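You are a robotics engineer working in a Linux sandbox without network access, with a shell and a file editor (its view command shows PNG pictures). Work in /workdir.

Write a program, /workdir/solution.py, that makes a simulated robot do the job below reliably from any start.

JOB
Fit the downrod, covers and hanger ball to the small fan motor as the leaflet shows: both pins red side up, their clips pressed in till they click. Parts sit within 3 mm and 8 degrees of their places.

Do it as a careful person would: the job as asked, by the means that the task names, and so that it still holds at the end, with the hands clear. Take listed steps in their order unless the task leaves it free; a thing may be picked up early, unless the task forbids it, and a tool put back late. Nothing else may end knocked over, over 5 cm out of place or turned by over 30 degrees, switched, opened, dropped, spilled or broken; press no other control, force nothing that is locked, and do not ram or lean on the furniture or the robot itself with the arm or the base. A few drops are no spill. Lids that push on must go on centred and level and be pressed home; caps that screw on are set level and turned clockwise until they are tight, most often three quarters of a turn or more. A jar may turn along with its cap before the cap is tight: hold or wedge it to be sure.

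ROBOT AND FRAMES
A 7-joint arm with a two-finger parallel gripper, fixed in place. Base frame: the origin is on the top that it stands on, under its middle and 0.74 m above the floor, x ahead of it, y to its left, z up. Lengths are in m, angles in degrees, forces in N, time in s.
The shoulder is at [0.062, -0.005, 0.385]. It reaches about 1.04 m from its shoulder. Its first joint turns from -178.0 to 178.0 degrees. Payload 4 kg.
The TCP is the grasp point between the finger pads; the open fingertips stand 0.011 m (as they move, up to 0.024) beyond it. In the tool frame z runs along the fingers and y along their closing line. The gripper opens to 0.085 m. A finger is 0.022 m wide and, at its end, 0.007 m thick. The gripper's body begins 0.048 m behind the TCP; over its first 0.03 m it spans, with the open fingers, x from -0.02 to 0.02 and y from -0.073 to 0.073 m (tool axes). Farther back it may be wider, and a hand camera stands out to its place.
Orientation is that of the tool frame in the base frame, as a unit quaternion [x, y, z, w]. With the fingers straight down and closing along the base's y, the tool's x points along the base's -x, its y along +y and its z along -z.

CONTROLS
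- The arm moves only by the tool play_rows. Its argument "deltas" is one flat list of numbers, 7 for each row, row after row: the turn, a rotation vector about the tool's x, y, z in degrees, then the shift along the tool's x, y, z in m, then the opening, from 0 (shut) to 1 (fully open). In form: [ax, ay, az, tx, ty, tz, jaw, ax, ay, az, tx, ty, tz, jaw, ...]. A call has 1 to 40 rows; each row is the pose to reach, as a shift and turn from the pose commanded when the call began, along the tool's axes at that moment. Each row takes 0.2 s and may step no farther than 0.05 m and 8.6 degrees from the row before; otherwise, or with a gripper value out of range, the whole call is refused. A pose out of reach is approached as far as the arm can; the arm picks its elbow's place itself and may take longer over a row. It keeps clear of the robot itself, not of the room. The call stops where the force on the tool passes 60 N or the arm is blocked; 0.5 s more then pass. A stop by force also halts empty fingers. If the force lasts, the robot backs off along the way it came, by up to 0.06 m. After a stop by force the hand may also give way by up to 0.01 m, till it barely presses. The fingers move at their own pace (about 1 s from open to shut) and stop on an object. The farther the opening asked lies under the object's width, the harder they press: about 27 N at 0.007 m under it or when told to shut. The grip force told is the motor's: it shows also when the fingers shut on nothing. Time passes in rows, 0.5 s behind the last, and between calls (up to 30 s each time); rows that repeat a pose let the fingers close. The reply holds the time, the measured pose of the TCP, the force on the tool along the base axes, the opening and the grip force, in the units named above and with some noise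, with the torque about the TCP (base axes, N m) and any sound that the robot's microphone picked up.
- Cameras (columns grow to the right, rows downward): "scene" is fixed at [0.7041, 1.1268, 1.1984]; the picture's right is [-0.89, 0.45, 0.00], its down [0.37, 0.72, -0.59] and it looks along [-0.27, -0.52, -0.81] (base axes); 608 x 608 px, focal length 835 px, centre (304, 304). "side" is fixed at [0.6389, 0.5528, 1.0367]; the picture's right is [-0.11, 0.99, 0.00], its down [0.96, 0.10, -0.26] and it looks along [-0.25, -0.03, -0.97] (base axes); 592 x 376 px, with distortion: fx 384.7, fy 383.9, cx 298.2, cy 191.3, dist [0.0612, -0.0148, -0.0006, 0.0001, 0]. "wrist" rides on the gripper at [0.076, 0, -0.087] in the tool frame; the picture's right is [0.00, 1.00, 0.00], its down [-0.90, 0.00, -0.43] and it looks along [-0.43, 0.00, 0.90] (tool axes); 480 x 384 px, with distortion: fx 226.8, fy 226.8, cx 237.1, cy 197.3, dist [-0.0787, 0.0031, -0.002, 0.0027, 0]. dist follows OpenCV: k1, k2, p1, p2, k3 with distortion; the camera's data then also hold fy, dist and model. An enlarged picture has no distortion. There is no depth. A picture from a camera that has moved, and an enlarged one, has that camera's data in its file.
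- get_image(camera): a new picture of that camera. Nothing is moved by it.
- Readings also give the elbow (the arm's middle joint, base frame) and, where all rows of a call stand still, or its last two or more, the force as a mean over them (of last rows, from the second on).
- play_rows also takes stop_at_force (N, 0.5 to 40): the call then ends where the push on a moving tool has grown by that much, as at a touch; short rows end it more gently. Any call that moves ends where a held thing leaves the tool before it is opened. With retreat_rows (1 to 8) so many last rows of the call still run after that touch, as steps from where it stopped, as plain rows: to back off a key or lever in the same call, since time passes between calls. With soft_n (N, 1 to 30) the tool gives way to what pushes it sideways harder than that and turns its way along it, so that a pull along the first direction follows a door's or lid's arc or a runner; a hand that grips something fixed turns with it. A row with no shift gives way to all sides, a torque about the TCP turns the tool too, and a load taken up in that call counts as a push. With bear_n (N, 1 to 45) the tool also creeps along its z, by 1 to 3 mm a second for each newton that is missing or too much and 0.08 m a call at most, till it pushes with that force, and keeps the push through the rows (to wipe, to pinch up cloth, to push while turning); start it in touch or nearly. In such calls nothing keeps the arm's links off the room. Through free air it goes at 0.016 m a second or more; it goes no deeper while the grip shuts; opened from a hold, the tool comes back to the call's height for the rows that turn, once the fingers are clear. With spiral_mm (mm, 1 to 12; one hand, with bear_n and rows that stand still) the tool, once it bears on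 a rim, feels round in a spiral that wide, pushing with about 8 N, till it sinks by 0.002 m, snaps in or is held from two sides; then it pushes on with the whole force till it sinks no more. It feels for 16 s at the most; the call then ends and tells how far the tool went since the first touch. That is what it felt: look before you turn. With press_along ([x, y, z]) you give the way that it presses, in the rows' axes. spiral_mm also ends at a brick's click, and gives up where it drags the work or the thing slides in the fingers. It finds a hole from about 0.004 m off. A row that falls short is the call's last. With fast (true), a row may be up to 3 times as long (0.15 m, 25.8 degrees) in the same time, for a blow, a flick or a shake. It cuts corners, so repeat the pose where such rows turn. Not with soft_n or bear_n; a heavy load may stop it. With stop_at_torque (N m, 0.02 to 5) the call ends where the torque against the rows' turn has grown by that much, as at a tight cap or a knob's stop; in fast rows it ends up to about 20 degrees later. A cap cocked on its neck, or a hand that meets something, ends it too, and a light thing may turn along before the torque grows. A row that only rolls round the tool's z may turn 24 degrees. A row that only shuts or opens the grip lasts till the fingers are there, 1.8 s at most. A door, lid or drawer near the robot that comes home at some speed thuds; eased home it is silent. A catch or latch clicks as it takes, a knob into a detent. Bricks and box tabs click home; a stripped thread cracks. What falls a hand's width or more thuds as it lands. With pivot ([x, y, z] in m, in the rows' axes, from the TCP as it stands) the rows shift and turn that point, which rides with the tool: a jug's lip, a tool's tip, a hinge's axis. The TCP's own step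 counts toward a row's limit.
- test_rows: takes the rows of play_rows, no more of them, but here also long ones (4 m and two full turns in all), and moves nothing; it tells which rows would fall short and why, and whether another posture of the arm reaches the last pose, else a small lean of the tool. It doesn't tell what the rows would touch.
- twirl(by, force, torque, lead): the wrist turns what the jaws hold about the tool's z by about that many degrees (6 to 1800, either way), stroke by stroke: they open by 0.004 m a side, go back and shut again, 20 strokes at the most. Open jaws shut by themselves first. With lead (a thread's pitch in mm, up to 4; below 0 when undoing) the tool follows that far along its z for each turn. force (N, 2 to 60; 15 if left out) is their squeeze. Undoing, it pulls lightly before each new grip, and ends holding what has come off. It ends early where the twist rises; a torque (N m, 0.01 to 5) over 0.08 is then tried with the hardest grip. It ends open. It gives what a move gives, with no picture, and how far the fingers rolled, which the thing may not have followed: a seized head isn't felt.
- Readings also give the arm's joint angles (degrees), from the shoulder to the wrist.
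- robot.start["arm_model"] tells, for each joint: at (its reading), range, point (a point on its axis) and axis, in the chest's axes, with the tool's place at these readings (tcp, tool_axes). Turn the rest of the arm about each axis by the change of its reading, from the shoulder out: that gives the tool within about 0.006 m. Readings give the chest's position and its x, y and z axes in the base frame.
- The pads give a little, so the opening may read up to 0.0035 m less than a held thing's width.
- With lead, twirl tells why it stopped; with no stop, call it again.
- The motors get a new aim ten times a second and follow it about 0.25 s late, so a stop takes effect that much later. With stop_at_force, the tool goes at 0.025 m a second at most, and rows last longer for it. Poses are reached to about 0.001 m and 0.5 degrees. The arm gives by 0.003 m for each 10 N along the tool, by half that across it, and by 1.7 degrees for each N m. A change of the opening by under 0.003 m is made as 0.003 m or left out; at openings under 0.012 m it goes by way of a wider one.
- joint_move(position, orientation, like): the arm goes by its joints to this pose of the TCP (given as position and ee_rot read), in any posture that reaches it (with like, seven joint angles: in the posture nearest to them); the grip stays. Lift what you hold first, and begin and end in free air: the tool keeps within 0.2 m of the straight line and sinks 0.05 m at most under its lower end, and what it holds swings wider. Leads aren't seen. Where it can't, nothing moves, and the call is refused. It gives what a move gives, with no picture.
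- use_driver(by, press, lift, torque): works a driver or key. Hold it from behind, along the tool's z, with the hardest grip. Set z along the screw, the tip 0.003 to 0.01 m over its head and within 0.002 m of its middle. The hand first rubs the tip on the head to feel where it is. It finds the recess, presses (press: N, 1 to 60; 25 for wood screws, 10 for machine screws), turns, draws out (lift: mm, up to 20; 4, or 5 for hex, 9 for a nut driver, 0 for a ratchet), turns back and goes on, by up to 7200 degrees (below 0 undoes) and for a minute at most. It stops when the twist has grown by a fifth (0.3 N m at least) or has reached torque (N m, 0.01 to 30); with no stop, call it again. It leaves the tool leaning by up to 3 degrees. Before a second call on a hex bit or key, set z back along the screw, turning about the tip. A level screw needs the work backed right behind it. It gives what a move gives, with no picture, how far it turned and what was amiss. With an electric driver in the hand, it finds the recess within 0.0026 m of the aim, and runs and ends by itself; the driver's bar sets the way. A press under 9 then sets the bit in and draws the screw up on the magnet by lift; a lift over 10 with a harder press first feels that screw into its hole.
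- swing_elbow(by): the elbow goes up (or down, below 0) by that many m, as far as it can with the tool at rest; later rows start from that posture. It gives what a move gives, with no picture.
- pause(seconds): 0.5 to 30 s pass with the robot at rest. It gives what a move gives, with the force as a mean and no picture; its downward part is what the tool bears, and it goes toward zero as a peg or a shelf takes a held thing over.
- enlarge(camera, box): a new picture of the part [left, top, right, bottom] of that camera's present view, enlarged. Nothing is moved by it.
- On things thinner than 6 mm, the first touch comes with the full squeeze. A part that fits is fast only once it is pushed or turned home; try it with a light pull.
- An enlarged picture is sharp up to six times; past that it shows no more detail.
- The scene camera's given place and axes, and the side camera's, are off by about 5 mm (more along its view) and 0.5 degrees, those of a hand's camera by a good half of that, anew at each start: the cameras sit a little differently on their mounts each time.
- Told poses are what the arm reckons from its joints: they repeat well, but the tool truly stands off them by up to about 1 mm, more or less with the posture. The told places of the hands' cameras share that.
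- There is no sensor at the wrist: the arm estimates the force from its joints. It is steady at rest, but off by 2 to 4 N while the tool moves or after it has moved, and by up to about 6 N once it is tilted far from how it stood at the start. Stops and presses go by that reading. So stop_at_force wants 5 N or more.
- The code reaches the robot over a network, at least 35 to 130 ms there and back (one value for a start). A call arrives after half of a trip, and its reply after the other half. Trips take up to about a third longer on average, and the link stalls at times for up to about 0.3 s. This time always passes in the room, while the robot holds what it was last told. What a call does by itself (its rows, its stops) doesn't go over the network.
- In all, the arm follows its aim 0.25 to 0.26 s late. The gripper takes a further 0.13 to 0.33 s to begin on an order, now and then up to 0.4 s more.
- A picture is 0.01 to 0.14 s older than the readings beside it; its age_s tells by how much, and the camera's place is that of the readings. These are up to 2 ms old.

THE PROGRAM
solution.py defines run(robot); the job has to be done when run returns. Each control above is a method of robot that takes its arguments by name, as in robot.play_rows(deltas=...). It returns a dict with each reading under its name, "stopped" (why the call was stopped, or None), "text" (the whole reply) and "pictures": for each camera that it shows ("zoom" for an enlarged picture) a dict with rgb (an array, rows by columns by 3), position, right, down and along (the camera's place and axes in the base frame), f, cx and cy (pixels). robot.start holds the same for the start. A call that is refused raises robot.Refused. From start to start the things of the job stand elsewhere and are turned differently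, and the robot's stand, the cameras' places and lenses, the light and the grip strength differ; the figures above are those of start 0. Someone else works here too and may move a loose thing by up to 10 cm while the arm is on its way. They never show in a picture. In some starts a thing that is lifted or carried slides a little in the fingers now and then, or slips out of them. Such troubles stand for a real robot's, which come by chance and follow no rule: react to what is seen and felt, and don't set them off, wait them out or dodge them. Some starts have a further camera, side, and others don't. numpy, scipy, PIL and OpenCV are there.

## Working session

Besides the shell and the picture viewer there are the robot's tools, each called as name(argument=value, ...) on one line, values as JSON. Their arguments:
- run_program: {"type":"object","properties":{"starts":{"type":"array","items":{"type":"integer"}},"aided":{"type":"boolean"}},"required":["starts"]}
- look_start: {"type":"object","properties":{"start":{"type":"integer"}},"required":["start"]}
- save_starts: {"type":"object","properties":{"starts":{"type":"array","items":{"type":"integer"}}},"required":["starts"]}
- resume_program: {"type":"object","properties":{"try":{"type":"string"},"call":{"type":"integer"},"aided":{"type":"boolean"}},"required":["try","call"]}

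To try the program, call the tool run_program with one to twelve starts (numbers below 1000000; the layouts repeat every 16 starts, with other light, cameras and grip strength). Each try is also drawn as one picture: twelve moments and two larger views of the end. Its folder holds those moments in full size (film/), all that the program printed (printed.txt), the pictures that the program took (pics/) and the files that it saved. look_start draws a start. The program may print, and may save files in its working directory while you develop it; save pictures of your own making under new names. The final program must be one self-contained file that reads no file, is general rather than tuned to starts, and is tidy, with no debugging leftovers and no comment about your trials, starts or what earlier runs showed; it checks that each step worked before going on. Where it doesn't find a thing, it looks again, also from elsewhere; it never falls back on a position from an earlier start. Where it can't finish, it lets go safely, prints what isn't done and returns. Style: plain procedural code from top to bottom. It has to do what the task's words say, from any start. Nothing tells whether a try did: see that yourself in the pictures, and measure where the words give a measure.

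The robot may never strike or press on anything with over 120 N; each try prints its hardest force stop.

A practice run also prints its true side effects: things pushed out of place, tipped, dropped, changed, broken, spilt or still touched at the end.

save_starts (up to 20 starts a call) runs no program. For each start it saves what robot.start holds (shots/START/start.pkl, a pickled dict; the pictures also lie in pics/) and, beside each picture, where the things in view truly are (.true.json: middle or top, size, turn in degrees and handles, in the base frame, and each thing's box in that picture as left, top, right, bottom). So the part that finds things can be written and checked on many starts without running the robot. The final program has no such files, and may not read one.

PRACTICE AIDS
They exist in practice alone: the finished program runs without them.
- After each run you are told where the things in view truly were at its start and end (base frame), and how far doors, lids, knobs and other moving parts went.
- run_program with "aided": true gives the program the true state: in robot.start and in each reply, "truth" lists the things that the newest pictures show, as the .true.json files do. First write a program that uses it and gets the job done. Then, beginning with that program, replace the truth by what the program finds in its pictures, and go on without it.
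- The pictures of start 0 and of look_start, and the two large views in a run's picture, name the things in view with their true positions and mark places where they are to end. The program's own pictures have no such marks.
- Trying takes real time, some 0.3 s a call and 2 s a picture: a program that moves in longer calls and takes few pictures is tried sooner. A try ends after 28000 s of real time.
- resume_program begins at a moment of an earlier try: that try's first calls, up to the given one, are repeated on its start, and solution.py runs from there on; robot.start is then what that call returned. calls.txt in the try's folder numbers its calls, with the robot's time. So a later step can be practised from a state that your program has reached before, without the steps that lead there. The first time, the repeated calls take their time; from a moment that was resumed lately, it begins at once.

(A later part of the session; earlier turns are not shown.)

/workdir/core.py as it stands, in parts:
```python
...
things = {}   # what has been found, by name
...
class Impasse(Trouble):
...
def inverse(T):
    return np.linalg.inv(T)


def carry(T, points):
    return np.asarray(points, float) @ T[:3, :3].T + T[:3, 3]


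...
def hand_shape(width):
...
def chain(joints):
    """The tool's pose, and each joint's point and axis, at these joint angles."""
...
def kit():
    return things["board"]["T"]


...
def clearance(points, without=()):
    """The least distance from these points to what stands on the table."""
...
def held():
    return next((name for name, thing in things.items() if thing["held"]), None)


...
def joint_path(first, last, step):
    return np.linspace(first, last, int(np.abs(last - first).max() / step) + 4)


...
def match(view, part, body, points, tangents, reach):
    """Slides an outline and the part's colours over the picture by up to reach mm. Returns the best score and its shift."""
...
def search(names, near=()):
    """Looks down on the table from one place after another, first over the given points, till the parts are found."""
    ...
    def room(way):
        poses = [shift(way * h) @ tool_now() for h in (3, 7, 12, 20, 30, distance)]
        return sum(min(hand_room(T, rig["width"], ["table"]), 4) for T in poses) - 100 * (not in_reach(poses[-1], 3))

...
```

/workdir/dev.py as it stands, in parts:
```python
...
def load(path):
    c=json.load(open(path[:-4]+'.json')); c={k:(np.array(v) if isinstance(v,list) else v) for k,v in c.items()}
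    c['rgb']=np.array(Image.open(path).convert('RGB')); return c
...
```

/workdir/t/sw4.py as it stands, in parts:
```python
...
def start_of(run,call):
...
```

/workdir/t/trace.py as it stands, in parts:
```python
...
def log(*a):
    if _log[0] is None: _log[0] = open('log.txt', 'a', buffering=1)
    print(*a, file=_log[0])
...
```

```bash
cd /workdir; cat > t/sw5.py <<'E'
from t.sw4 import *
import sys
for run in sys.argv[1:]:
    for l in open(f'runs/{run}/log.txt'):
        m=re.match(r' #(\d+) joint',l)
        if not m or int(m[1])<90 or 'STOP' in l: continue
        try: a,b=start_of(run,int(m[1]))
        except Exception as e: continue
        if things['rod']['held'] or np.hypot(*(inverse(kit())@things['rod']['T'])[:2,3])>20: continue
        w=float(re.search(r' w ([\d.]+)',l)[1])
        if held() and w>things[held()]['shape']['bound'][1]*3: things[held()]['held']=False
        pts=hand_shape(w)['skin']; path=joint_path(a,b,3)
        others=[k for k in things if k not in('rod','ball')]+['table']
        Ts=[chain(q)[0] for q in path]
        c=[clearance(carry(T,pts),others) for T in Ts]; k=int(np.argmin(c))
        if c[k]<30 and c[k]<min(c[0],c[-1])-2: print(run[-3:],m[1],'min %.0f at %.2f'%(c[k],k/len(c)),'ends %.0f %.0f'%(c[0],c[-1]),(b-a).round(),'speed %.0f'%(np.linalg.norm(Ts[k][:3,3]-Ts[k-1][:3,3])/3*22))
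E
timeout 550 python3 -m t.sw5 $(ls runs | grep -E '^02[7]_') 2>&1 | cut -c1-200
```

```text
200 121 min 16 at 0.05 ends 22 212 [-19.  41.   0. -49. -38.  -5.  33.] speed 143
200 322 min 19 at 0.89 ends 34 38 [-20. -12.  25.  18.  94. -86.  16.] speed 113
201 113 min 18 at 0.11 ends 22 200 [-31.  23.   0. -34.  -9.  31. -43.] speed 103
201 252 min 15 at 0.03 ends 20 38 [-19. -14.  22.  18.  94. -85.  12.] speed 122
201 260 min 15 at 0.95 ends 37 18 [  15.   10.  -20.  -16. -102.   77. -174.] speed 65
201 285 min 30 at 0.65 ends 59 44 [  6.  40. -20. -70.  48.  68. 126.] speed 13
201 324 min 14 at 0.92 ends 36 17 [  7.   6. -26.  -8. -97. -67.  19.] speed 89
201 342 min 22 at 0.08 ends 39 40 [-17. -11.  24.  17. 102.  83.   6.] speed 118
201 349 min 28 at 0.54 ends 59 51 [ 12.  48. -12. -82.  48.  80. 127.] speed 11
201 388 min 17 at 0.95 ends 37 19 [  15.   12.  -21.  -20. -104.  -82.    0.] speed 117
201 406 min 16 at 0.03 ends 20 39 [-17. -12.  21.  20. 103.  82.   2.] speed 123
202 93 min 18 at 0.10 ends 23 195 [ -24.   39.    2.  -63.  -28.   26. -106.] speed 58
202 253 min 23 at 0.10 ends 30 100 [-7. -6. 11. 11. 51. 44. -1.] speed 120
202 254 min 29 at 0.86 ends 100 36 [-8. -6. 11. 11. 55. 44. -4.] speed 115
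202 300 min 24 at 0.94 ends 36 26 [ 12.   7. -24.  -9. -89. -75.   8.] speed 104
202 318 min 18 at 0.05 ends 22 89 [-9. -7.  9. 10. 49. 44.  2.] speed 119
202 319 min 25 at 0.80 ends 89 36 [-6. -7. 14. 11. 49. 46.  1.] speed 117
202 327 min 28 at 0.14 ends 36 96 [  6.   6. -10. -11. -54. -43.   5.] speed 112
202 328 min 14 at 0.90 ends 96 16 [  5.   7. -13. -12. -51. -44.   2.] speed 117
202 346 min 17 at 0.05 ends 20 102 [-6. -7.  9. 11. 54. 43. -4.] speed 124
202 347 min 28 at 0.86 ends 102 39 [-5. -6. 13. 12. 53. 44. -4.] speed 122
202 454 min 23 at 0.75 ends 174 28 [ 27.   2.   2.  -6.  21.   3. -18.] speed 163
202 482 min 25 at 0.16 ends 42 131 [  8.   8.  10. -32. -27.  83. -58.] speed 58
202 571 min 24 at 0.20 ends 26 116 [  -3.    2.   18.    1.   -6.    2. -201.] speed 17
202 665 min 24 at 0.12 ends 36 225 [ -71.  -28.  -25.   64.  -31.  -50. -112.] speed 60
202 760 min 19 at 0.64 ends 52 26 [ 22.  19.   3. -18.  30.  24. -28.] speed 18
203 101 min 16 at 0.12 ends 22 182 [-19.  37.   1. -55. -14.  23. -93.] speed 62
203 267 min 23 at 0.09 ends 34 38 [-24. -11.  22.  14.  94.  88.  16.] speed 117
203 274 min 26 at 0.58 ends 59 51 [ 16.  45. -16. -77.  57.  75. 118.] speed 14
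203 308 min 15 at 0.23 ends 44 240 [-47. -41.  21.  80. -53. -54. -84.] speed 84
203 368 min 22 at 0.14 ends 41 176 [-50.  -2. -27.   9.   1.   4. 119.] speed 50
203 534 min 22 at 0.25 ends 42 113 [-16. -12.   3.  26.   5. -14.  13.] speed 139
203 558 min 30 at 0.62 ends 175 39 [ 61. -27.  -2.  56.  71. -49.  77.] speed 46
203 625 min 22 at 0.91 ends 33 32 [-19. -12.  28.  16.  92. -91.  17.] speed 124
203 632 min 26 at 0.08 ends 34 215 [  4.  19.  -5. -37. -67.  66. -27.] speed 192
203 757 min 14 at 0.78 ends 148 26 [ 44.  -9.  11.   1. -40.   8.  22.] speed 106
204 95 min 18 at 0.12 ends 23 109 [-24. -15.  -3.  36.   7. -24. 116.] speed 47
204 484 min 24 at 0.50 ends 36 30 [ 23.  18.   1. -43.  30.  33.  56.] speed 25
204 574 min 29 at 0.04 ends 35 231 [ 22.  15.  25. -40.  70.  61.  18.] speed 189
204 582 min 16 at 0.60 ends 38 22 [-15.   2.  -1.   2. -23.   5. -50.] speed 12
204 685 min 19 at 0.14 ends 33 144 [-10.   4. -27.  -9.  77.  25. -25.] speed 84
204 730 min 17 at 0.03 ends 20 60 [ -7.  47.   1. -90. -45.  86.  17.] speed 132
204 822 min 20 at 0.20 ends 26 89 [  7.   8.  -4.  -6.  -8.  -0. 112.] speed 28
205 115 min 20 at 0.11 ends 23 176 [-23.  30.   2. -50. -15.  32. -69.] speed 64
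205 259 min 22 at 0.06 ends 31 36 [-18. -14.  25.  21.  98. -87.  11.] speed 127
205 267 min 13 at 0.95 ends 37 16 [  16.   13.  -19.  -21. -105.   82. -178.] speed 71
205 313 min 20 at 0.78 ends 25 28 [   1.   -7.   14.   20.  -49.  -22. -126.] speed 12
205 381 min 20 at 0.89 ends 104 25 [ 59. -13.  16.  -3. -99.   1.  44.] speed 56
205 410 min 16 at 0.05 ends 20 85 [ -21.    8.   -4.  -33.   78.   96. -123.] speed 85
205 461 min 18 at 0.08 ends 25 56 [  0.  43.   4. -61. -16.  12. -47.] speed 117
205 507 min 20 at 0.09 ends 26 128 [ 14.  42.   2. -56.   6.  27.  59.] speed 92
205 583 min 22 at 0.13 ends 32 227 [ -80.  -23.  -28.   53.  -31.  -41. -103.] speed 67
205 699 min 16 at 0.60 ends 54 27 [ 26.  20.   5. -15.  30.  24. -33.] speed 22
205 734 min 23 at 0.34 ends 34 56 [ -12.  -41.   12.   70.  -42.  -69. -139.] speed 14
205 888 min 24 at 0.53 ends 54 31 [ 24.  12.   4.  -4.  31.  12. -34.] speed 19
205 922 min 27 at 0.27 ends 39 57 [ -11.  -33.   13.   57.  -42.  -55. -133.] speed 14
206 93 min 17 at 0.10 ends 22 129 [  2.  50.   5. -78.   6.  43.  -1.] speed 80
206 194 min 17 at 0.82 ends 97 20 [  9.   1. -21.  -6. -17. -22.  -6.] speed 116
206 232 min 18 at 0.89 ends 44 32 [ -30.   -3.   19.    1.   89.   85. -153.] speed 63
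206 240 min 18 at 0.89 ends 35 21 [ 20.  -4. -13.  11. -72. -54.  -1.] speed 67
206 258 min 16 at 0.03 ends 20 33 [-23.  -6.  25.   4.  85.  86.  28.] speed 119
206 335 min 28 at 0.69 ends 60 53 [ 27.  30. -13. -49.  59.  48. 107.] speed 21
206 367 min 29 at 0.35 ends 49 57 [ -15.  -33.   20.   60.  -53.  -55. -117.] speed 15
206 466 min 20 at 0.81 ends 185 24 [  5.  -5.  -9.  -3.  81.  -3. -41.] speed 65
206 493 min 16 at 0.05 ends 20 121 [-13.  13.  -1. -28. -79.  85. 111.] speed 122
207 95 min 17 at 0.08 ends 22 152 [  14.   40.    3.  -60.   28.   12. -106.] speed 68
207 229 min 15 at 0.78 ends 98 19 [ 15.   5.  -9. -12. -16.  16.  -2.] speed 151
207 269 min 23 at 0.09 ends 43 34 [-23. -10.  23.  11.  93. -87.  19.] speed 119
207 437 min 25 at 0.08 ends 29 176 [ 33.  33.   3. -67.  20.  25. -12.] speed 107
207 483 min 22 at 0.04 ends 24 183 [ -7.  46.   3. -60. -22.   7. -11.] speed 128
207 600 min 23 at 0.14 ends 33 229 [-42. -15.  17.  37. -43. -16. -94.] speed 73
207 723 min 23 at 0.41 ends 42 59 [ -23.  -41.    5.   71.  -43.  -67. -136.] speed 14
208 97 min 20 at 0.13 ends 31 80 [  15.   35.    4.  -47.   -7.   11. -154.] speed 39
208 229 min 18 at 0.80 ends 95 20 [  6.   5. -17. -12.  -4.  18. -10.] speed 124
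208 267 min 16 at 0.03 ends 19 37 [-19. -12.  19.  17.  97. -89.   4.] speed 131
208 340 min 20 at 0.40 ends 67 101 [ 23.  20.   6. -14.  15. -38. 117.] speed 42
208 387 min 14 at 0.08 ends 28 227 [-65.   3.   2. -17. 135. -26. -37.] speed 55
208 404 min 25 at 0.92 ends 200 29 [  69.  -24.    2.    8. -137.   35.   33.] speed 72
208 578 min 21 at 0.12 ends 25 119 [-10.  38.  -2. -63.   4.  36.  67.] speed 74
208 654 min 18 at 0.19 ends 32 220 [-38. -29.  16.  62. -47. -40. -97.] speed 60
208 746 min 19 at 0.60 ends 57 26 [ 23.  12.   3.  -3.  32.  11. -34.] speed 20
208 780 min 26 at 0.39 ends 36 55 [ -12.  -37.   13.   69.  -42.  -66. -142.] speed 11
209 227 min 20 at 0.82 ends 96 25 [  8.   3. -23.  -9. -23. -21.   1.] speed 119
209 269 min 20 at 0.07 ends 37 40 [  -8.   -6.   34.   11.  101.   82. -171.] speed 70
209 275 min 19 at 0.56 ends 40 32 [-14.  20. -12. -33.  20.  36.  43.] speed 18
210 93 min 17 at 0.06 ends 23 139 [-12. -14.  -6.  42.  23.  -6.  -0.] speed 145
210 143 min 28 at 0.45 ends 124 67 [-81. -10. -69.  48.  43. -55. 143.] speed 25
210 377 min 28 at 0.04 ends 33 248 [ 20.  31.   5. -64.  17.  32. -19.] speed 132
210 394 min 24 at 0.92 ends 201 27 [-18. -42.  -3.  62.  -7. -20.  11.] speed 133
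210 421 min 16 at 0.03 ends 18 46 [-18.  47.  -4. -91.  -9.  84. -16.] speed 92
210 495 min 15 at 0.06 ends 25 156 [-45. -19.  -4.  32. -17. -11.   7.] speed 154
210 551 min 24 at 0.20 ends 26 114 [ 18.   9.   0. -13.   6.   6.  63.] speed 44
210 568 min 19 at 0.67 ends 115 63 [-18. -17.   2.  31.  -6. -15. -61.] speed 64
210 627 min 19 at 0.21 ends 33 133 [  1.  44.   1. -76. -23.  38. -91.] speed 73
210 719 min 28 at 0.54 ends 54 48 [-48.   3. -36.   5. -19.  -1. 206.] speed 3
210 754 min 22 at 0.23 ends 40 57 [ -5.  34. -12. -68.  15.  63. -19.] speed 51
210 830 min 29 at 0.60 ends 53 45 [-43.   5. -35.  -3. -12.   6. 200.] speed 2
210 870 min 26 at 0.15 ends 36 57 [  6.  38.  -5. -71.  18.  60.   4.] speed 52
211 94 min 20 at 0.04 ends 22 94 [ 11.  46.   3. -70.  -3.  17. -19.] speed 117
211 228 min 20 at 0.80 ends 97 23 [ 10.   6. -17. -13. -21. -18.   0.] speed 128
211 266 min 21 at 0.09 Traceback (most recent call last):
  File "<frozen runpy>", line 203, in _run_module_as_main
  File "<frozen runpy>", line 88, in _run_code
  File "/workdir/t/sw5.py", line 12, in <module>
    pts=hand_shape(w)['skin']; path=joint_path(a,b,3)
                                    ~~~~~~~~~~^^^^^^^
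  File "/workdir/core.py", line 811, in joint_path
    return np.linspace(first, last, int(np.abs(last - first).max() / step) + 4)
                                               ~~~~~^~~~~~~
ValueError: operands could not be broadcast together with shapes (7,) (3,) 
ends 34 37 [ -30.  -13.   21.   15.   95.   85. -156.] speed 70
211 414 min 21 at 0.26 ends 56 179 [-82.   2. -31. -10. -64. -18. 106.] speed 40
211 459 min 22 at 0.79 ends 43 155 [ -45.    5.   -1.  -26.  106.  110. -130.] speed 115
211 564 min 19 at 0.12 ends 26 180 [-21.  44.   4. -61. -22.  35. -61.] speed 87
211 685 min 24 at 0.12 ends 32 231 [-47. -14.  19.  32. -42. -11. -87.] speed 83
```

```bash
cd /workdir; cat > t/yaws.py <<'E'
# true yaw of rod, ball, upper pin (relative to motor) and the lower pin's tilt, from the ball on
import pickle,sys,re,numpy as np
for run in sys.argv[1:]:
    phase=''; on=False; out=[]; last=None; n_clip=0
    for l in open(f'runs/{run}/log.txt'):
        if l.startswith('>>'): phase=l.split()[1][:5]+':'+''.join(w[0] for w in l.split()[2:4] if w.isalpha())
        if l.startswith('DONE canopy'): on=True
        if l.startswith('TROUBLE') and on: out.append('TROUBLE'); break
        m=re.match(r'\s+view (\d+) wrist',l)
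        if not m or not on: continue
        tr=pickle.load(open(f'runs/{run}/view{int(m[1]):03d}.pkl','rb'))['truth'] or []
        mo=[t for t in tr if 'motor' in t['name']]
        if not mo: continue
        y=lambda t:'%d'%((t['yaw']-mo[0]['yaw']+90)%180-90); near=lambda t:np.hypot(*np.subtract(t['centre'],mo[0]['centre'])[:2])<.05
        g=lambda f,h:([h(t) for t in tr if near(t) and f(t)]+['-'])[0]
        s=(g(lambda t:'short' in t['name'],y),g(lambda t:'ball' in t['name'],y),g(lambda t:'pin' in t['name'] and t['centre'][2]>.2,y),g(lambda t:'pin' in t['name'] and t['centre'][2]<.2,lambda t:'L%d'%t['tilt']))
        if s!=last: out.append(phase+'='+','.join(s)); last=s
    print(run[-3:],*out)
E
python3 -m t.yaws $(ls runs | grep -E '^02[7]_') 2>&1 | cut -c1-700
```

```text
200
201
202 pick:b=0,-,-,L1 bring:b=0,1,-,L1 bring:b=0,2,-,L1 bring:b=0,1,-,L1 bring:up=0,1,1,L1 slide:up=-1,1,1,L1 slide:up=-1,3,1,L2 slide:up=-1,4,1,L1 slide:up=-1,3,1,L1 slide:up=-1,3,1,L0 slide:up=0,3,1,L1 slide:up=1,2,1,L0 slide:up=1,2,1,L1 slide:up=1,1,1,L1 let_g:up=1,2,2,L0 press:uc=1,2,1,L0 inspe:uc=1,2,2,L1 TROUBLE
203 pick:b=0,-,-,L0 bring:b=0,1,-,L0 slide:b=-1,1,-,L0 TROUBLE
204 pick:b=0,-,-,L0 bring:b=0,-2,-,L0 bring:b=0,-1,-,L0 bring:b=0,-2,-,L0 slide:b=0,-1,-,L0 TROUBLE
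205 pick:b=-1,-,-,L0 bring:b=-1,-2,-,L0 slide:up=-1,-2,-2,L0 slide:up=-1,-1,-2,L0 slide:up=-1,-2,-2,L0 press:uc=-1,-1,-1,L0 TROUBLE
206 pick:b=1,-,-,L0 bring:b=1,1,-,L0 slide:b=0,1,-,L0 let_g:b=0,1,-,L1 lift:up=0,1,-,L0 slide:up=0,1,1,L0 slide:up=1,2,1,L0 slide:up=1,1,1,L0 let_g:up=1,1,0,L0 find_:uc=1,1,1,L0 press:uc=1,1,0,L0 inspe:uc=1,2,2,L1
207 pick:b=0,-,-,L0 bring:b=0,1,-,L0 slide:up=0,1,1,L0 slide:up=0,1,1,L1 slide:up=1,1,1,L1 let_g:up=1,1,1,L7 press:uc=1,1,1,L5 inspe:uc=1,1,1,L4 inspe:uc=4,7,6,L2 roll_:up=4,6,6,L2 roll_:up=4,5,5,L2 slide:up=4,5,5,L0 let_g:up=4,6,5,L1
208 pick:b=0,-,-,L19 bring:b=0,2,-,L19 bring:up=0,2,1,L19 slide:up=0,2,2,L19 slide:up=1,2,2,L20 slide:up=1,2,2,L19 slide:up=1,2,2,L18 let_g:up=1,2,1,L20 press:uc=1,2,1,L21 inspe:uc=1,2,2,L21 TROUBLE
209
210 pick:b=0,-,-,L0 bring:b=0,-1,-,L0 bring:b=0,-2,-,L0 bring:b=0,-1,-,L0 slide:b=0,-2,-,L0 bring:up=0,-2,-1,L0 slide:up=0,-2,-2,L0 slide:up=-1,-2,-2,L0 press:uc=-1,-1,0,L0 inspe:uc=-1,-1,-1,L0 TROUBLE
211 pick:b=0,-,-,L0 bring:b=0,2,-,L0 bring:up=0,2,2,L0 bring:up=0,2,-,L0 bring:up=0,2,2,L0 slide:up=1,2,2,L0 TROUBLE
```

```bash
cd /workdir; cat > t/upin.py <<'E'
# strokes of the upper pin with the lower pin's tilt
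import pickle,sys,re,numpy as np
for run in sys.argv[1:]:
    on=False; out=[]; F0=None
    for l in open(f'runs/{run}/log.txt'):
        if l.startswith('>> bring_in upper pin'): on=True
        if not on: continue
        if l.startswith('DONE') or l.startswith('TROUBLE'): break
        if l.startswith('>> slide') : out=[]; F0=F
        if l.startswith('>> let_go'): out.append('OPEN')
        if ' play_' in l:
            p,e,F=[np.array(x.split(),float) for x in re.findall(r'\[([^\]]*)\]',l)[:3]]
            if F0 is not None: out.append('(%.1f %.1f %.1f|%.0f %.0f %.0f%s)'%(*p,*(F-F0),'S' if 'STOP' in l else ''))
        m=re.match(r'\s+view (\d+) wrist',l)
        if m and F0 is not None:
            tr=pickle.load(open(f'runs/{run}/view{int(m[1]):03d}.pkl','rb'))['truth'] or []
            s=['L%d'%t['tilt'] for t in tr if t['name']=='cross pin' and abs(t['centre'][2]-.107)<.002]
            if s and (not out or out[-1]!=s[0]): out+=s
    print(run[-3:],*out)
E
python3 -m t.upin 027_start207 027_start206 027_start210 026_start189 026_start196 026_start192 026_start190 2>&1 | cut -c1-900
```

```text
207 (67.3 1.9 249.4|-2 -1 -0) L0 (59.2 1.4 249.7|0 -2 0) L0 (51.6 1.9 249.4|1 0 -0) L0 (56.8 1.3 249.8|-1 -0 -1) (56.7 1.3 250.2|-1 -0 -2) (48.5 1.2 250.3|-0 -1 -2) L1 (39.6 1.3 250.2|-1 2 -2) L1 (32.5 1.3 250.3|3 1 -3) L1 (24.5 0.7 250.2|0 -2 -1) L1 OPEN (24.8 0.8 250.1|-0 -2 0) (24.2 1.2 301.2|0 0 -1) L7
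206 (77.7 1.3 244.1|-1 0 1) L0 (69.8 0.9 244.6|-0 2 2) L0 (61.3 1.1 244.3|1 1 0) L0 (53.2 0.6 244.4|-0 3 0) L0 (46.0 0.7 244.0|0 1 1) L0 (37.4 0.5 244.3|0 1 0) L0 OPEN (37.6 0.5 244.2|0 0 0) (38.0 0.7 295.1|0 2 0) L0
210 (63.7 -1.7 247.5|-1 0 -2) L0 (56.2 -1.4 248.1|-2 1 -1) L0 (48.3 -1.6 247.8|-3 1 0) L0 (40.2 -0.7 248.0|-2 1 -1) L0 (32.2 -0.4 247.8|-2 1 0) L0 (25.3 -0.4 248.0|-2 1 -1) L0 OPEN (25.4 -0.4 248.1|-2 1 -1) (47.2 -5.8 292.9|1 -1 -2) L0
189 (71.7 -5.1 246.5|0 -1 2) L0 (63.4 -5.1 246.9|1 0 0) L1 (68.0 -5.4 246.3|1 -1 -0) (67.9 -5.7 247.2|1 -1 -0) (59.0 -5.2 246.8|2 -1 0) L6 (50.7 -5.7 247.0|1 -1 0) L8 (43.8 -5.0 247.0|3 0 0) L14 (48.7 -4.9 246.8|0 -1 0) (48.5 -5.1 247.3|0 -1 -2) (38.4 -5.4 247.4|3 -0 -1) L15 (30.5 -4.8 247.1|1 -1 0) L15 OPEN (30.5 -4.6 247.0|1 -1 1) (30.6 -4.7 297.3|2 -1 1) L16
196 (70.3 -3.3 246.1|1 1 0) L2 (61.8 -3.4 246.6|2 1 -1) L2 (53.7 -3.4 246.3|2 1 0) L3 (46.3 -2.8 246.2|2 1 0) L4 (38.4 -2.7 245.6|2 1 0) L7 (31.5 -3.5 245.8|2 1 0) L8 OPEN (31.5 -3.4 245.5|2 1 0) (31.1 -3.0 295.8|-0 1 -1) L9
192 (69.6 0.6 246.8|0 0 -0) L8 (61.8 1.3 245.7|2 1 1) L8 L9 (53.7 0.8 245.6|2 0 -0) L7 (45.4 1.0 245.8|0 1 0) L8 (37.7 1.1 245.9|0 -0 0) L8 (29.6 1.4 245.9|2 0 -2) L9 OPEN (29.5 1.3 245.9|1 -0 -1) (29.5 1.5 296.4|1 0 -0) L6
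190 (65.3 -1.4 249.7|-1 0 0) L0 (56.7 -0.7 249.4|1 -0 1) L0 (61.9 -0.7 249.0|-2 1 1) (62.3 -0.9 249.9|-1 -0 0) (52.4 -0.5 249.5|0 -1 1) L0 (44.3 -0.6 249.0|0 -0 0) L0 (36.0 -0.3 249.3|0 -0 -0) L0 (28.7 -0.2 248.9|1 -0 1) L0 (24.9 0.4 248.7|0 0 0) L0 OPEN (25.0 0.5 248.7|0 0 1) (24.7 0.1 299.5|-2 -0 -1) L0
```

```bash
cd /workdir; python3 -m t.tr3 027_start202 ">> press_from_above upper" 1 30 | cut -c1-150; echo; python3 -m t.tr3 027_start211 ">> press_from_above upper" 1 26 | cut -c1-150; echo;  python3 -m t.tr3 027_start211 ">> press_from_above lower" 1 26 | cut -c1-150
```

```text
>> press_from_above upper clip
  mv [-63.9, 2.0, 313.7] [-178.4, 24.9, 180.0] F [0.7, 0.9, 0.3] w 11.9 
  mv [-63.9, 2.0, 313.7] [-178.4, 24.9, 180.0] F [0.8, 0.9, 0.2] w 4.3 
     v307 pin [-2.8, -0.0, 227.0] t1 y2 | clip [-22.6, 2.8, 238.0] t5 y4
        est upper clip [-23. -1.4 217.3] [ 2.6 0.1 -4.7] misfit [0.8 0.7 4.8]
  mv [-22.2, 4.6, 298.1] [1.5, 0.3, 180.0] F [-0.0, 1.1, 0.7] w 4.3 
     v309 pin [-2.8, -0.0, 227.0] t1 y2 | clip [-22.6, 2.8, 238.0] t5 y4
        est upper clip [-22.2 -1.8 217.4] [ 3.8 -0.8 -5.4] misfit [0.9 1.4 5.9]
  mv [-21.9, 4.8, 283.8] [1.5, 0.3, 180.0] F [1.8, -1.1, 1.5] w 4.3 
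>> press_down upper clip 6.918840205290479 2.5
  mv [-22.2, 2.6, 282.7] [1.5, 0.1, -180.0] F [-0.4, -0.5, 2.4] w 4.3 
  mv [-21.1, 2.1, 282.1] [1.5, 0.1, -180.0] F [-0.1, -0.1, 1.7] w 4.3 
  mv [-22.2, 2.2, 281.0] [1.3, 0.1, -180.0] F [0.8, 0.2, 4.8] w 4.3 
  mv [-20.8, 2.4, 279.7] [1.5, 0.3, 180.0] F [0.7, 2.1, 4.6] w 4.9 
  mv [-22.1, 2.1, 279.3] [1.5, 0.1, -180.0] F [1.5, 2.5, 4.3] w 4.9 
  mv [-21.4, 2.7, 278.8] [1.5, 0.1, -180.0] F [0.6, 2.1, 5.9] w 4.9 
  mv [-22.1, 2.9, 278.1] [1.6, 0.1, -179.9] F [1.4, 3.1, 6.6] w 4.9 
  mv [-22.1, 0.2, 273.8] [1.8, 0.2, -179.9] F [0.7, 0.7, 0.4] w 0.8 
  mv [-21.8, 0.1, 286.2] [1.8, 0.1, -180.0] F [-0.0, 0.7, 1.0] w 4.9 
  mv [-22.1, 0.2, 326.0] [1.7, 0.0, 180.0] F [-0.3, -0.1, -1.5] w 4.9 
TROUBLE the upper clip did not click
>> recover upper clip
  mv [-22.7, 0.3, 376.3] [1.7, 0.1, -180.0] F [-0.1, -0.1, 0.7] w 4.9 
     v311 pin [-1.4, -2.8, 227.0] t34 y4 | clip [-21.9, 4.9, 235.0] t38 y2
        est upper clip [-21.6 -10.3 220.9] [ 1.7 0.9 -38.4] misfit [ 4.7 11.4 38.4]
>> inspect_pin upper pin
     v313 pin [-1.4, -2.8, 227.0] t34 y4 | clip [-21.9, 4.9, 235.0] t38 y2
     v315 pin [-1.4, -2.8, 227.0] t34 y4 | clip [-21.9, 4.9, 235.0] t38 y2
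>> right_pin upper clip
>> pick upper pin

>> press_from_above upper clip
  mv [-62.2, 0.2, 313.9] [-178.1, 25.1, -179.8] F [1.9, 1.5, 1.5] w 12.0 
  mv [-62.2, 0.2, 313.8] [-178.1, 25.1, -179.8] F [2.0, 1.5, 1.4] w 4.4 
     v319 pin [0.0, 0.0, 227.0] t1 y2 | clip [-19.8, 2.8, 238.0] t4 y3
        est upper clip [-20. -2. 217.9] [ 2.9 -0.9 -3.7] misfit [0.4 0.8 4. ]
  mv [-20.9, 4.1, 297.6] [1.7, 0.3, 179.9] F [-1.6, -0.1, 0.1] w 4.4 
     v321 pin [0.0, 0.0, 227.0] t1 y2 | clip [-19.8, 2.8, 238.0] t4 y3
        est upper clip [-20.1 -1.9 217.8] [ 3.3 -0.9 -3.6] misfit [0.4 0.8 4. ]
  mv [-20.3, 4.6, 283.4] [1.7, 0.3, 179.9] F [-1.1, -0.2, -0.6] w 4.4 
>> press_down upper clip 6.357170920591727 2.5
  mv [-20.5, 2.2, 281.9] [1.6, 0.3, 179.9] F [-0.7, -0.1, -1.1] w 4.4 
  mv [-19.8, 3.4, 281.0] [1.7, 0.3, 179.9] F [-1.0, -0.3, -0.7] w 4.4 
  mv [-19.8, 1.6, 280.4] [1.6, 0.1, 179.9] F [-1.2, -0.2, -0.1] w 4.4 
  mv [-20.5, 3.3, 279.9] [2.1, -0.3, 179.6] F [-1.1, -0.5, 2.1] w 4.0 
  mv [-20.1, 2.6, 279.1] [2.1, -0.3, 179.6] F [-1.8, -0.2, 2.4] w 4.0 
  mv [-19.6, 2.6, 278.3] [2.1, -0.3, 179.6] F [-2.1, 0.3, 2.8] w 4.0 
  mv [-19.7, 3.6, 277.3] [2.1, -0.3, 179.7] F [-2.2, 0.8, 3.7] w 4.0 
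  mv [-20.8, 1.2, 274.5] [2.1, -0.3, 179.7] F [-1.3, -1.0, -0.2] w 4.4 
  mv [-21.1, 1.5, 286.1] [2.1, -0.3, 179.7] F [-0.3, -1.4, -4.1] w 4.4 
  mv [-21.3, 1.7, 326.6] [2.1, -0.3, 179.7] F [-0.4, -0.1, -3.0] w 4.4 
TROUBLE the upper clip did not click
>> recover upper clip
  mv [-21.1, 0.8, 376.9] [2.1, -0.3, 179.7] F [-1.6, 0.4, -1.7] w 4.4 
     v323 pin [0.7, -2.1, 227.0] t91 y4 | clip [-21.2, 8.5, 223.0] t91 y4
        est upper clip [-18.8 -12.1 220.6] [ 1.7 1.1 -68.2] misfit [ 3.3 11.4 68.2]
>> inspect_pin upper pin

>> press_from_above lower clip
  mv [-61.6, 1.7, 193.4] [-178.8, 24.8, -180.0] F [-0.4, -0.6, 0.0] w 11.6 
  mv [-61.5, 1.7, 193.4] [-178.8, 24.8, -180.0] F [-0.4, -0.6, 0.1] w 3.6 
  mv [-62.4, 1.0, 280.0] [-178.9, 24.8, -179.9] F [-1.0, -1.1, 0.2] w 3.6 
  mv [-29.3, 3.8, 197.3] [1.2, -4.2, -179.9] F [-0.5, 0.2, -0.5] w 3.6 
     v124 pin [0.0, 0.0, 107.0] t1 y0
        est lower clip [-21.2 -1. 99.5] [7.8 3.2 0.6] misfit [1.5 0.9 7.2]
  mv [-27.9, 2.7, 179.1] [1.2, -4.2, -179.9] F [-1.3, 1.7, 1.1] w 3.6 
     v126 pin [0.0, 0.0, 107.0] t1 y0
        est lower clip [-21.3 -1. 99.7] [8.2 3.6 1.1] misfit [1.8 1.1 7.8]
  mv [-26.6, 2.4, 165.8] [1.2, -3.9, 179.7] F [0.4, 0.1, 2.7] w 3.6 
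>> press_down lower clip 7.771012828193733 2.5
  mv [-28.5, 2.6, 164.8] [1.2, -3.9, 179.7] F [1.4, -0.4, 1.9] w 3.6 
  mv [-27.8, 2.2, 163.5] [1.2, -3.9, 179.7] F [0.9, -0.1, 1.9] w 3.6 
  mv [-27.8, 2.0, 162.1] [1.2, -3.9, 179.7] F [0.8, -0.4, 1.7] w 3.6 
  mv [-27.9, 1.9, 161.2] [1.2, -3.9, 179.7] F [0.6, 0.3, 3.0] w 3.6 
  mv [-28.6, 2.0, 160.9] [1.2, -3.9, 179.7] F [0.3, 1.6, 5.5] w 3.6 
  mv [-28.1, 2.3, 160.9] [1.2, -3.9, 179.7] F [0.3, 1.5, 5.7] w 3.6 
  mv [-27.5, 1.8, 160.7] [1.2, -4.0, 179.7] F [0.2, 1.2, 7.9] w 3.6 
  mv [-27.7, 2.1, 160.5] [1.4, -4.1, 179.7] F [-0.0, 1.6, 9.6] w 3.6 
  mv [-27.7, 2.2, 160.3] [1.4, -4.2, 179.7] F [-0.1, 2.3, 12.2] w 3.6 
  mv [-26.6, 1.8, 160.0] [1.4, -4.4, 179.7] F [-0.5, 2.8, 14.9] w 4.0 
  mv [-30.0, 2.5, 157.7] [1.4, -4.0, 179.8] F [-0.7, 1.8, 13.8] w 4.0 snap
  mv [-29.6, 2.7, 169.6] [1.2, -3.8, 179.8] F [0.6, 0.9, -0.8] w 3.6 
  mv [-47.5, 9.9, 204.0] [1.2, -3.8, 179.8] F [-0.4, 0.1, -2.8] w 3.6 
>> inspect_clip lower clip
```

```bash
cd /workdir
grep -n -E "TROUBLE|DONE|^>> (right|square|press_from|pick)" runs/027_start203/log.txt | cut -c1-70 | awk '{printf "%s | ", $0}' | cut -c1-2500; cat edit.py; cat sl.sh
```

```text
110:>> pick rod | 192:DONE rod [0.1 0.5 0.3] [ 1.1 -0.  91.1] [ 0.5  0.  -0. ] | 197:>> pick lower pin | 251:>> pick lower pin | 422:DONE lower pin [0.3 0.6 0.6] [ 16.4  -0.6 106.7] [ 0.9  0.3 -0.4] | 425:>> pick lower clip | 569:>> right_pin lower clip | 571:>> pick lower pin | 654:>> pick lower clip | 761:TROUBLE the lower clip does not find the pin's hole | 785:>> right_pin lower clip | 822:>> pick lower pin | 896:>> pick lower clip | 1001:TROUBLE the lower clip does not find the pin's hole | 1020:>> right_pin lower clip | 1049:>> pick lower pin | 1133:>> pick lower clip | 1344:>> right_pin lower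 clip | 1346:>> pick lower pin | 1435:DONE lower clip [-1.4  1.1  3.8] [-18.8   6.9  96.7] [ 4.2  0.1 - | 1438:>> pick cover | 1530:>> pick cover | 1581:DONE cover [1.7 1.6 1.9] [-0.6  6.8 83.8] [-0.7  1.6  0.2] | 1584:>> pick ring | 1678:DONE ring [0.2 0.8 0.5] [  2.3   5.3 146.4] [-0.2  2.   0.3] | 1681:>> pick canopy | 1777:DONE canopy [0.7 1.1 1. ] [  3.7   6.7 155.8] [-0.6  0.9  0.4] | 1780:>> pick ball | 1877:DONE ball [0.1 1.5 0.3] [  1.1   5.7 194.9] [1.3 0.2 0.1] | 1880:>> pick upper pin | 1885:TROUBLE the arm found no clear way | 1889:>> pick upper pin | 1891:TROUBLE the arm found no clear way | 1895:>> pick upper pin | 1897:TROUBLE the arm found no clear way | 1901:>> pick upper pin | 1903:TROUBLE the arm found no clear way | 1907:>> pick upper pin | 1909:TROUBLE the arm found no clear way | 1913:>> pick upper pin | 1915:TROUBLE the arm found no clear way | 1919:>> pick upper pin | 1921:TROUBLE the arm found no clear way | 1925:>> pick upper pin | 1927:TROUBLE the arm found no clear way | 1931:>> pick upper pin | 1933:TROUBLE the arm found no clear way | 1937:>> pick upper pin | 1939:TROUBLE the arm found no clear way | 1943:>> pick upper pin | 1945:TROUBLE the arm found no clear way | 1949:>> pick upper pin | 1951:TROUBLE the arm found no clear way | 1955:>> pick upper pin | 1957:TROUBLE the arm found no clear way | 1961:>> pick upper pin | 1963:TROUBLE the arm found no clear way | 1967:>> pick upper pin | 1969:TROUBLE the arm found no clear way | 1973:>> pick upper pin | 1975:TROUBLE the arm found no clear way | 1979:>> pick upper pin | 1981:TROUBLE the arm found no clear way | 1985:>> pick upper pin | 1989:TROUBLE the arm found no clear way | 1990:TROUBLE the upper pin could not be fitted | 
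def sub(path, a, b, n=1):
    path='/workdir/src/'+path if '/' not in path else path
    s=open(path).read(); assert s.count(a)==1 or (n==0 and s.count(a)), (path,s.count(a),a); open(path,'w').write(s.replace(a,b))
def redef(path, name, text):
    """replace a top-level function"""
    import re
    path='/workdir/src/'+path; s=open(path).read()
    m=re.search(r'^def %s\(.*?(?=^\S|\Z)'%name, s, re.S|re.M); 
    a=s.index('def %s('%name); m=re.compile(r'\n(?=\S)').search(s,a+4); b=m.end() if m else len(s)
    open(path,'w').write(s[:a]+(text.strip('\n')+('\n\n\n' if m else '\n') if text else '')+s[b:])
#!/bin/bash
# sl.sh RUN FROMPATTERN NLINES [nth]: compact log excerpt
n=$(grep -n -- "$2" runs/$1/log.txt | sed -n "${4:-1}p" | cut -d: -f1)
tail -n +$n runs/$1/log.txt | grep -v "enlarge\|pause\|get_image\|view.*scene\|rod change" | sed 's/  */ /g; s/\. / /g; s/\.\]/]/g; s/OBSERVE//; s/drift.*//; s/.stop_at_force.: //; s/change.*now//; s/row.*//; s/play_//; s/view \([0-9]*\) wrist/v\1/; s/\[ /[/g; s/ \]/]/g' | cut -c1-150 | head -$3 | awk '{ if ($1 ~ /^v[0-9]/ || $1=="ok" || $1=="BAD") printf "%s", $0; else print }'
```

```bash
cd /workdir; grep -h -E "OBSERVE (ok|BAD) \['(lower|upper) clip'" runs/02[5-7]_*/log.txt | python3 -c "
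import sys,re,numpy as np
rows=[]
for l in sys.stdin:
    m=re.search(r'\] ([\d.]+) \[\[([\d.]+), ([\d.]+)\], \[([\d.]+), ([\d.]+)\]\]',l)
    if m and ' pin' in l: rows.append([float(x) for x in m.groups()])
r=np.array(rows)
for name,s in (('wrist only',r[:,4]<=.2),('both',r[:,4]>.2)):
    print(name,s.sum(),np.histogram(r[s,0],[0,.4,.55,.6,.65,.7,.75,.8,.85,.9,1.01])[0])
"; grep -n -B8 -A3 "SLID? lower clip True" runs/027_start209/log.txt | grep -v -E "enlarge|pause" | cut -c1-170 | head -30; grep -h "SLID?.*clip" runs/02[5-7]_*/log.txt runs/019*/log.txt | sort | uniq -c
```

```text
wrist only 99 [ 1  0  0  2  2  0  6  8 14 66]
both 504 [  0   0   2   1   1   1   3  12  62 422]
523-      lower clip change [-0.7 -0.1  0. ] [1.1 1.2 0.1] now [-22.    0.5 115. ] [0.9 1.5 0.5] misfit [17.8  1.4  1.6]
524-      lower pin change [-0. -0.  0.] [-0.1  0.3 -0.1] now [ 15.9   0.2 106.6] [ 0.1  0.7 -1.3] misfit [0.  0.6 1.6]
525-      rod change [ 0. -0. -0.] [0.1 0.  0. ] now [-0.6  0.  90.6] [ 0.6 -0.  -0.1] misfit [-0.4  0.5  0.1]
527-   view 120 wrist
529-   view 121 scene
530-LIKELIEST lower clip of 36 q 0.99 colour 1.00 [  1.7  -4.5 -14. ] [ -2.8  -1.8 -13.5] cpu 2
531:SLID? lower clip True
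533-   view 122 wrist
     19 SLID? lower clip False
      4 SLID? lower clip True
      5 SLID? upper clip False
```

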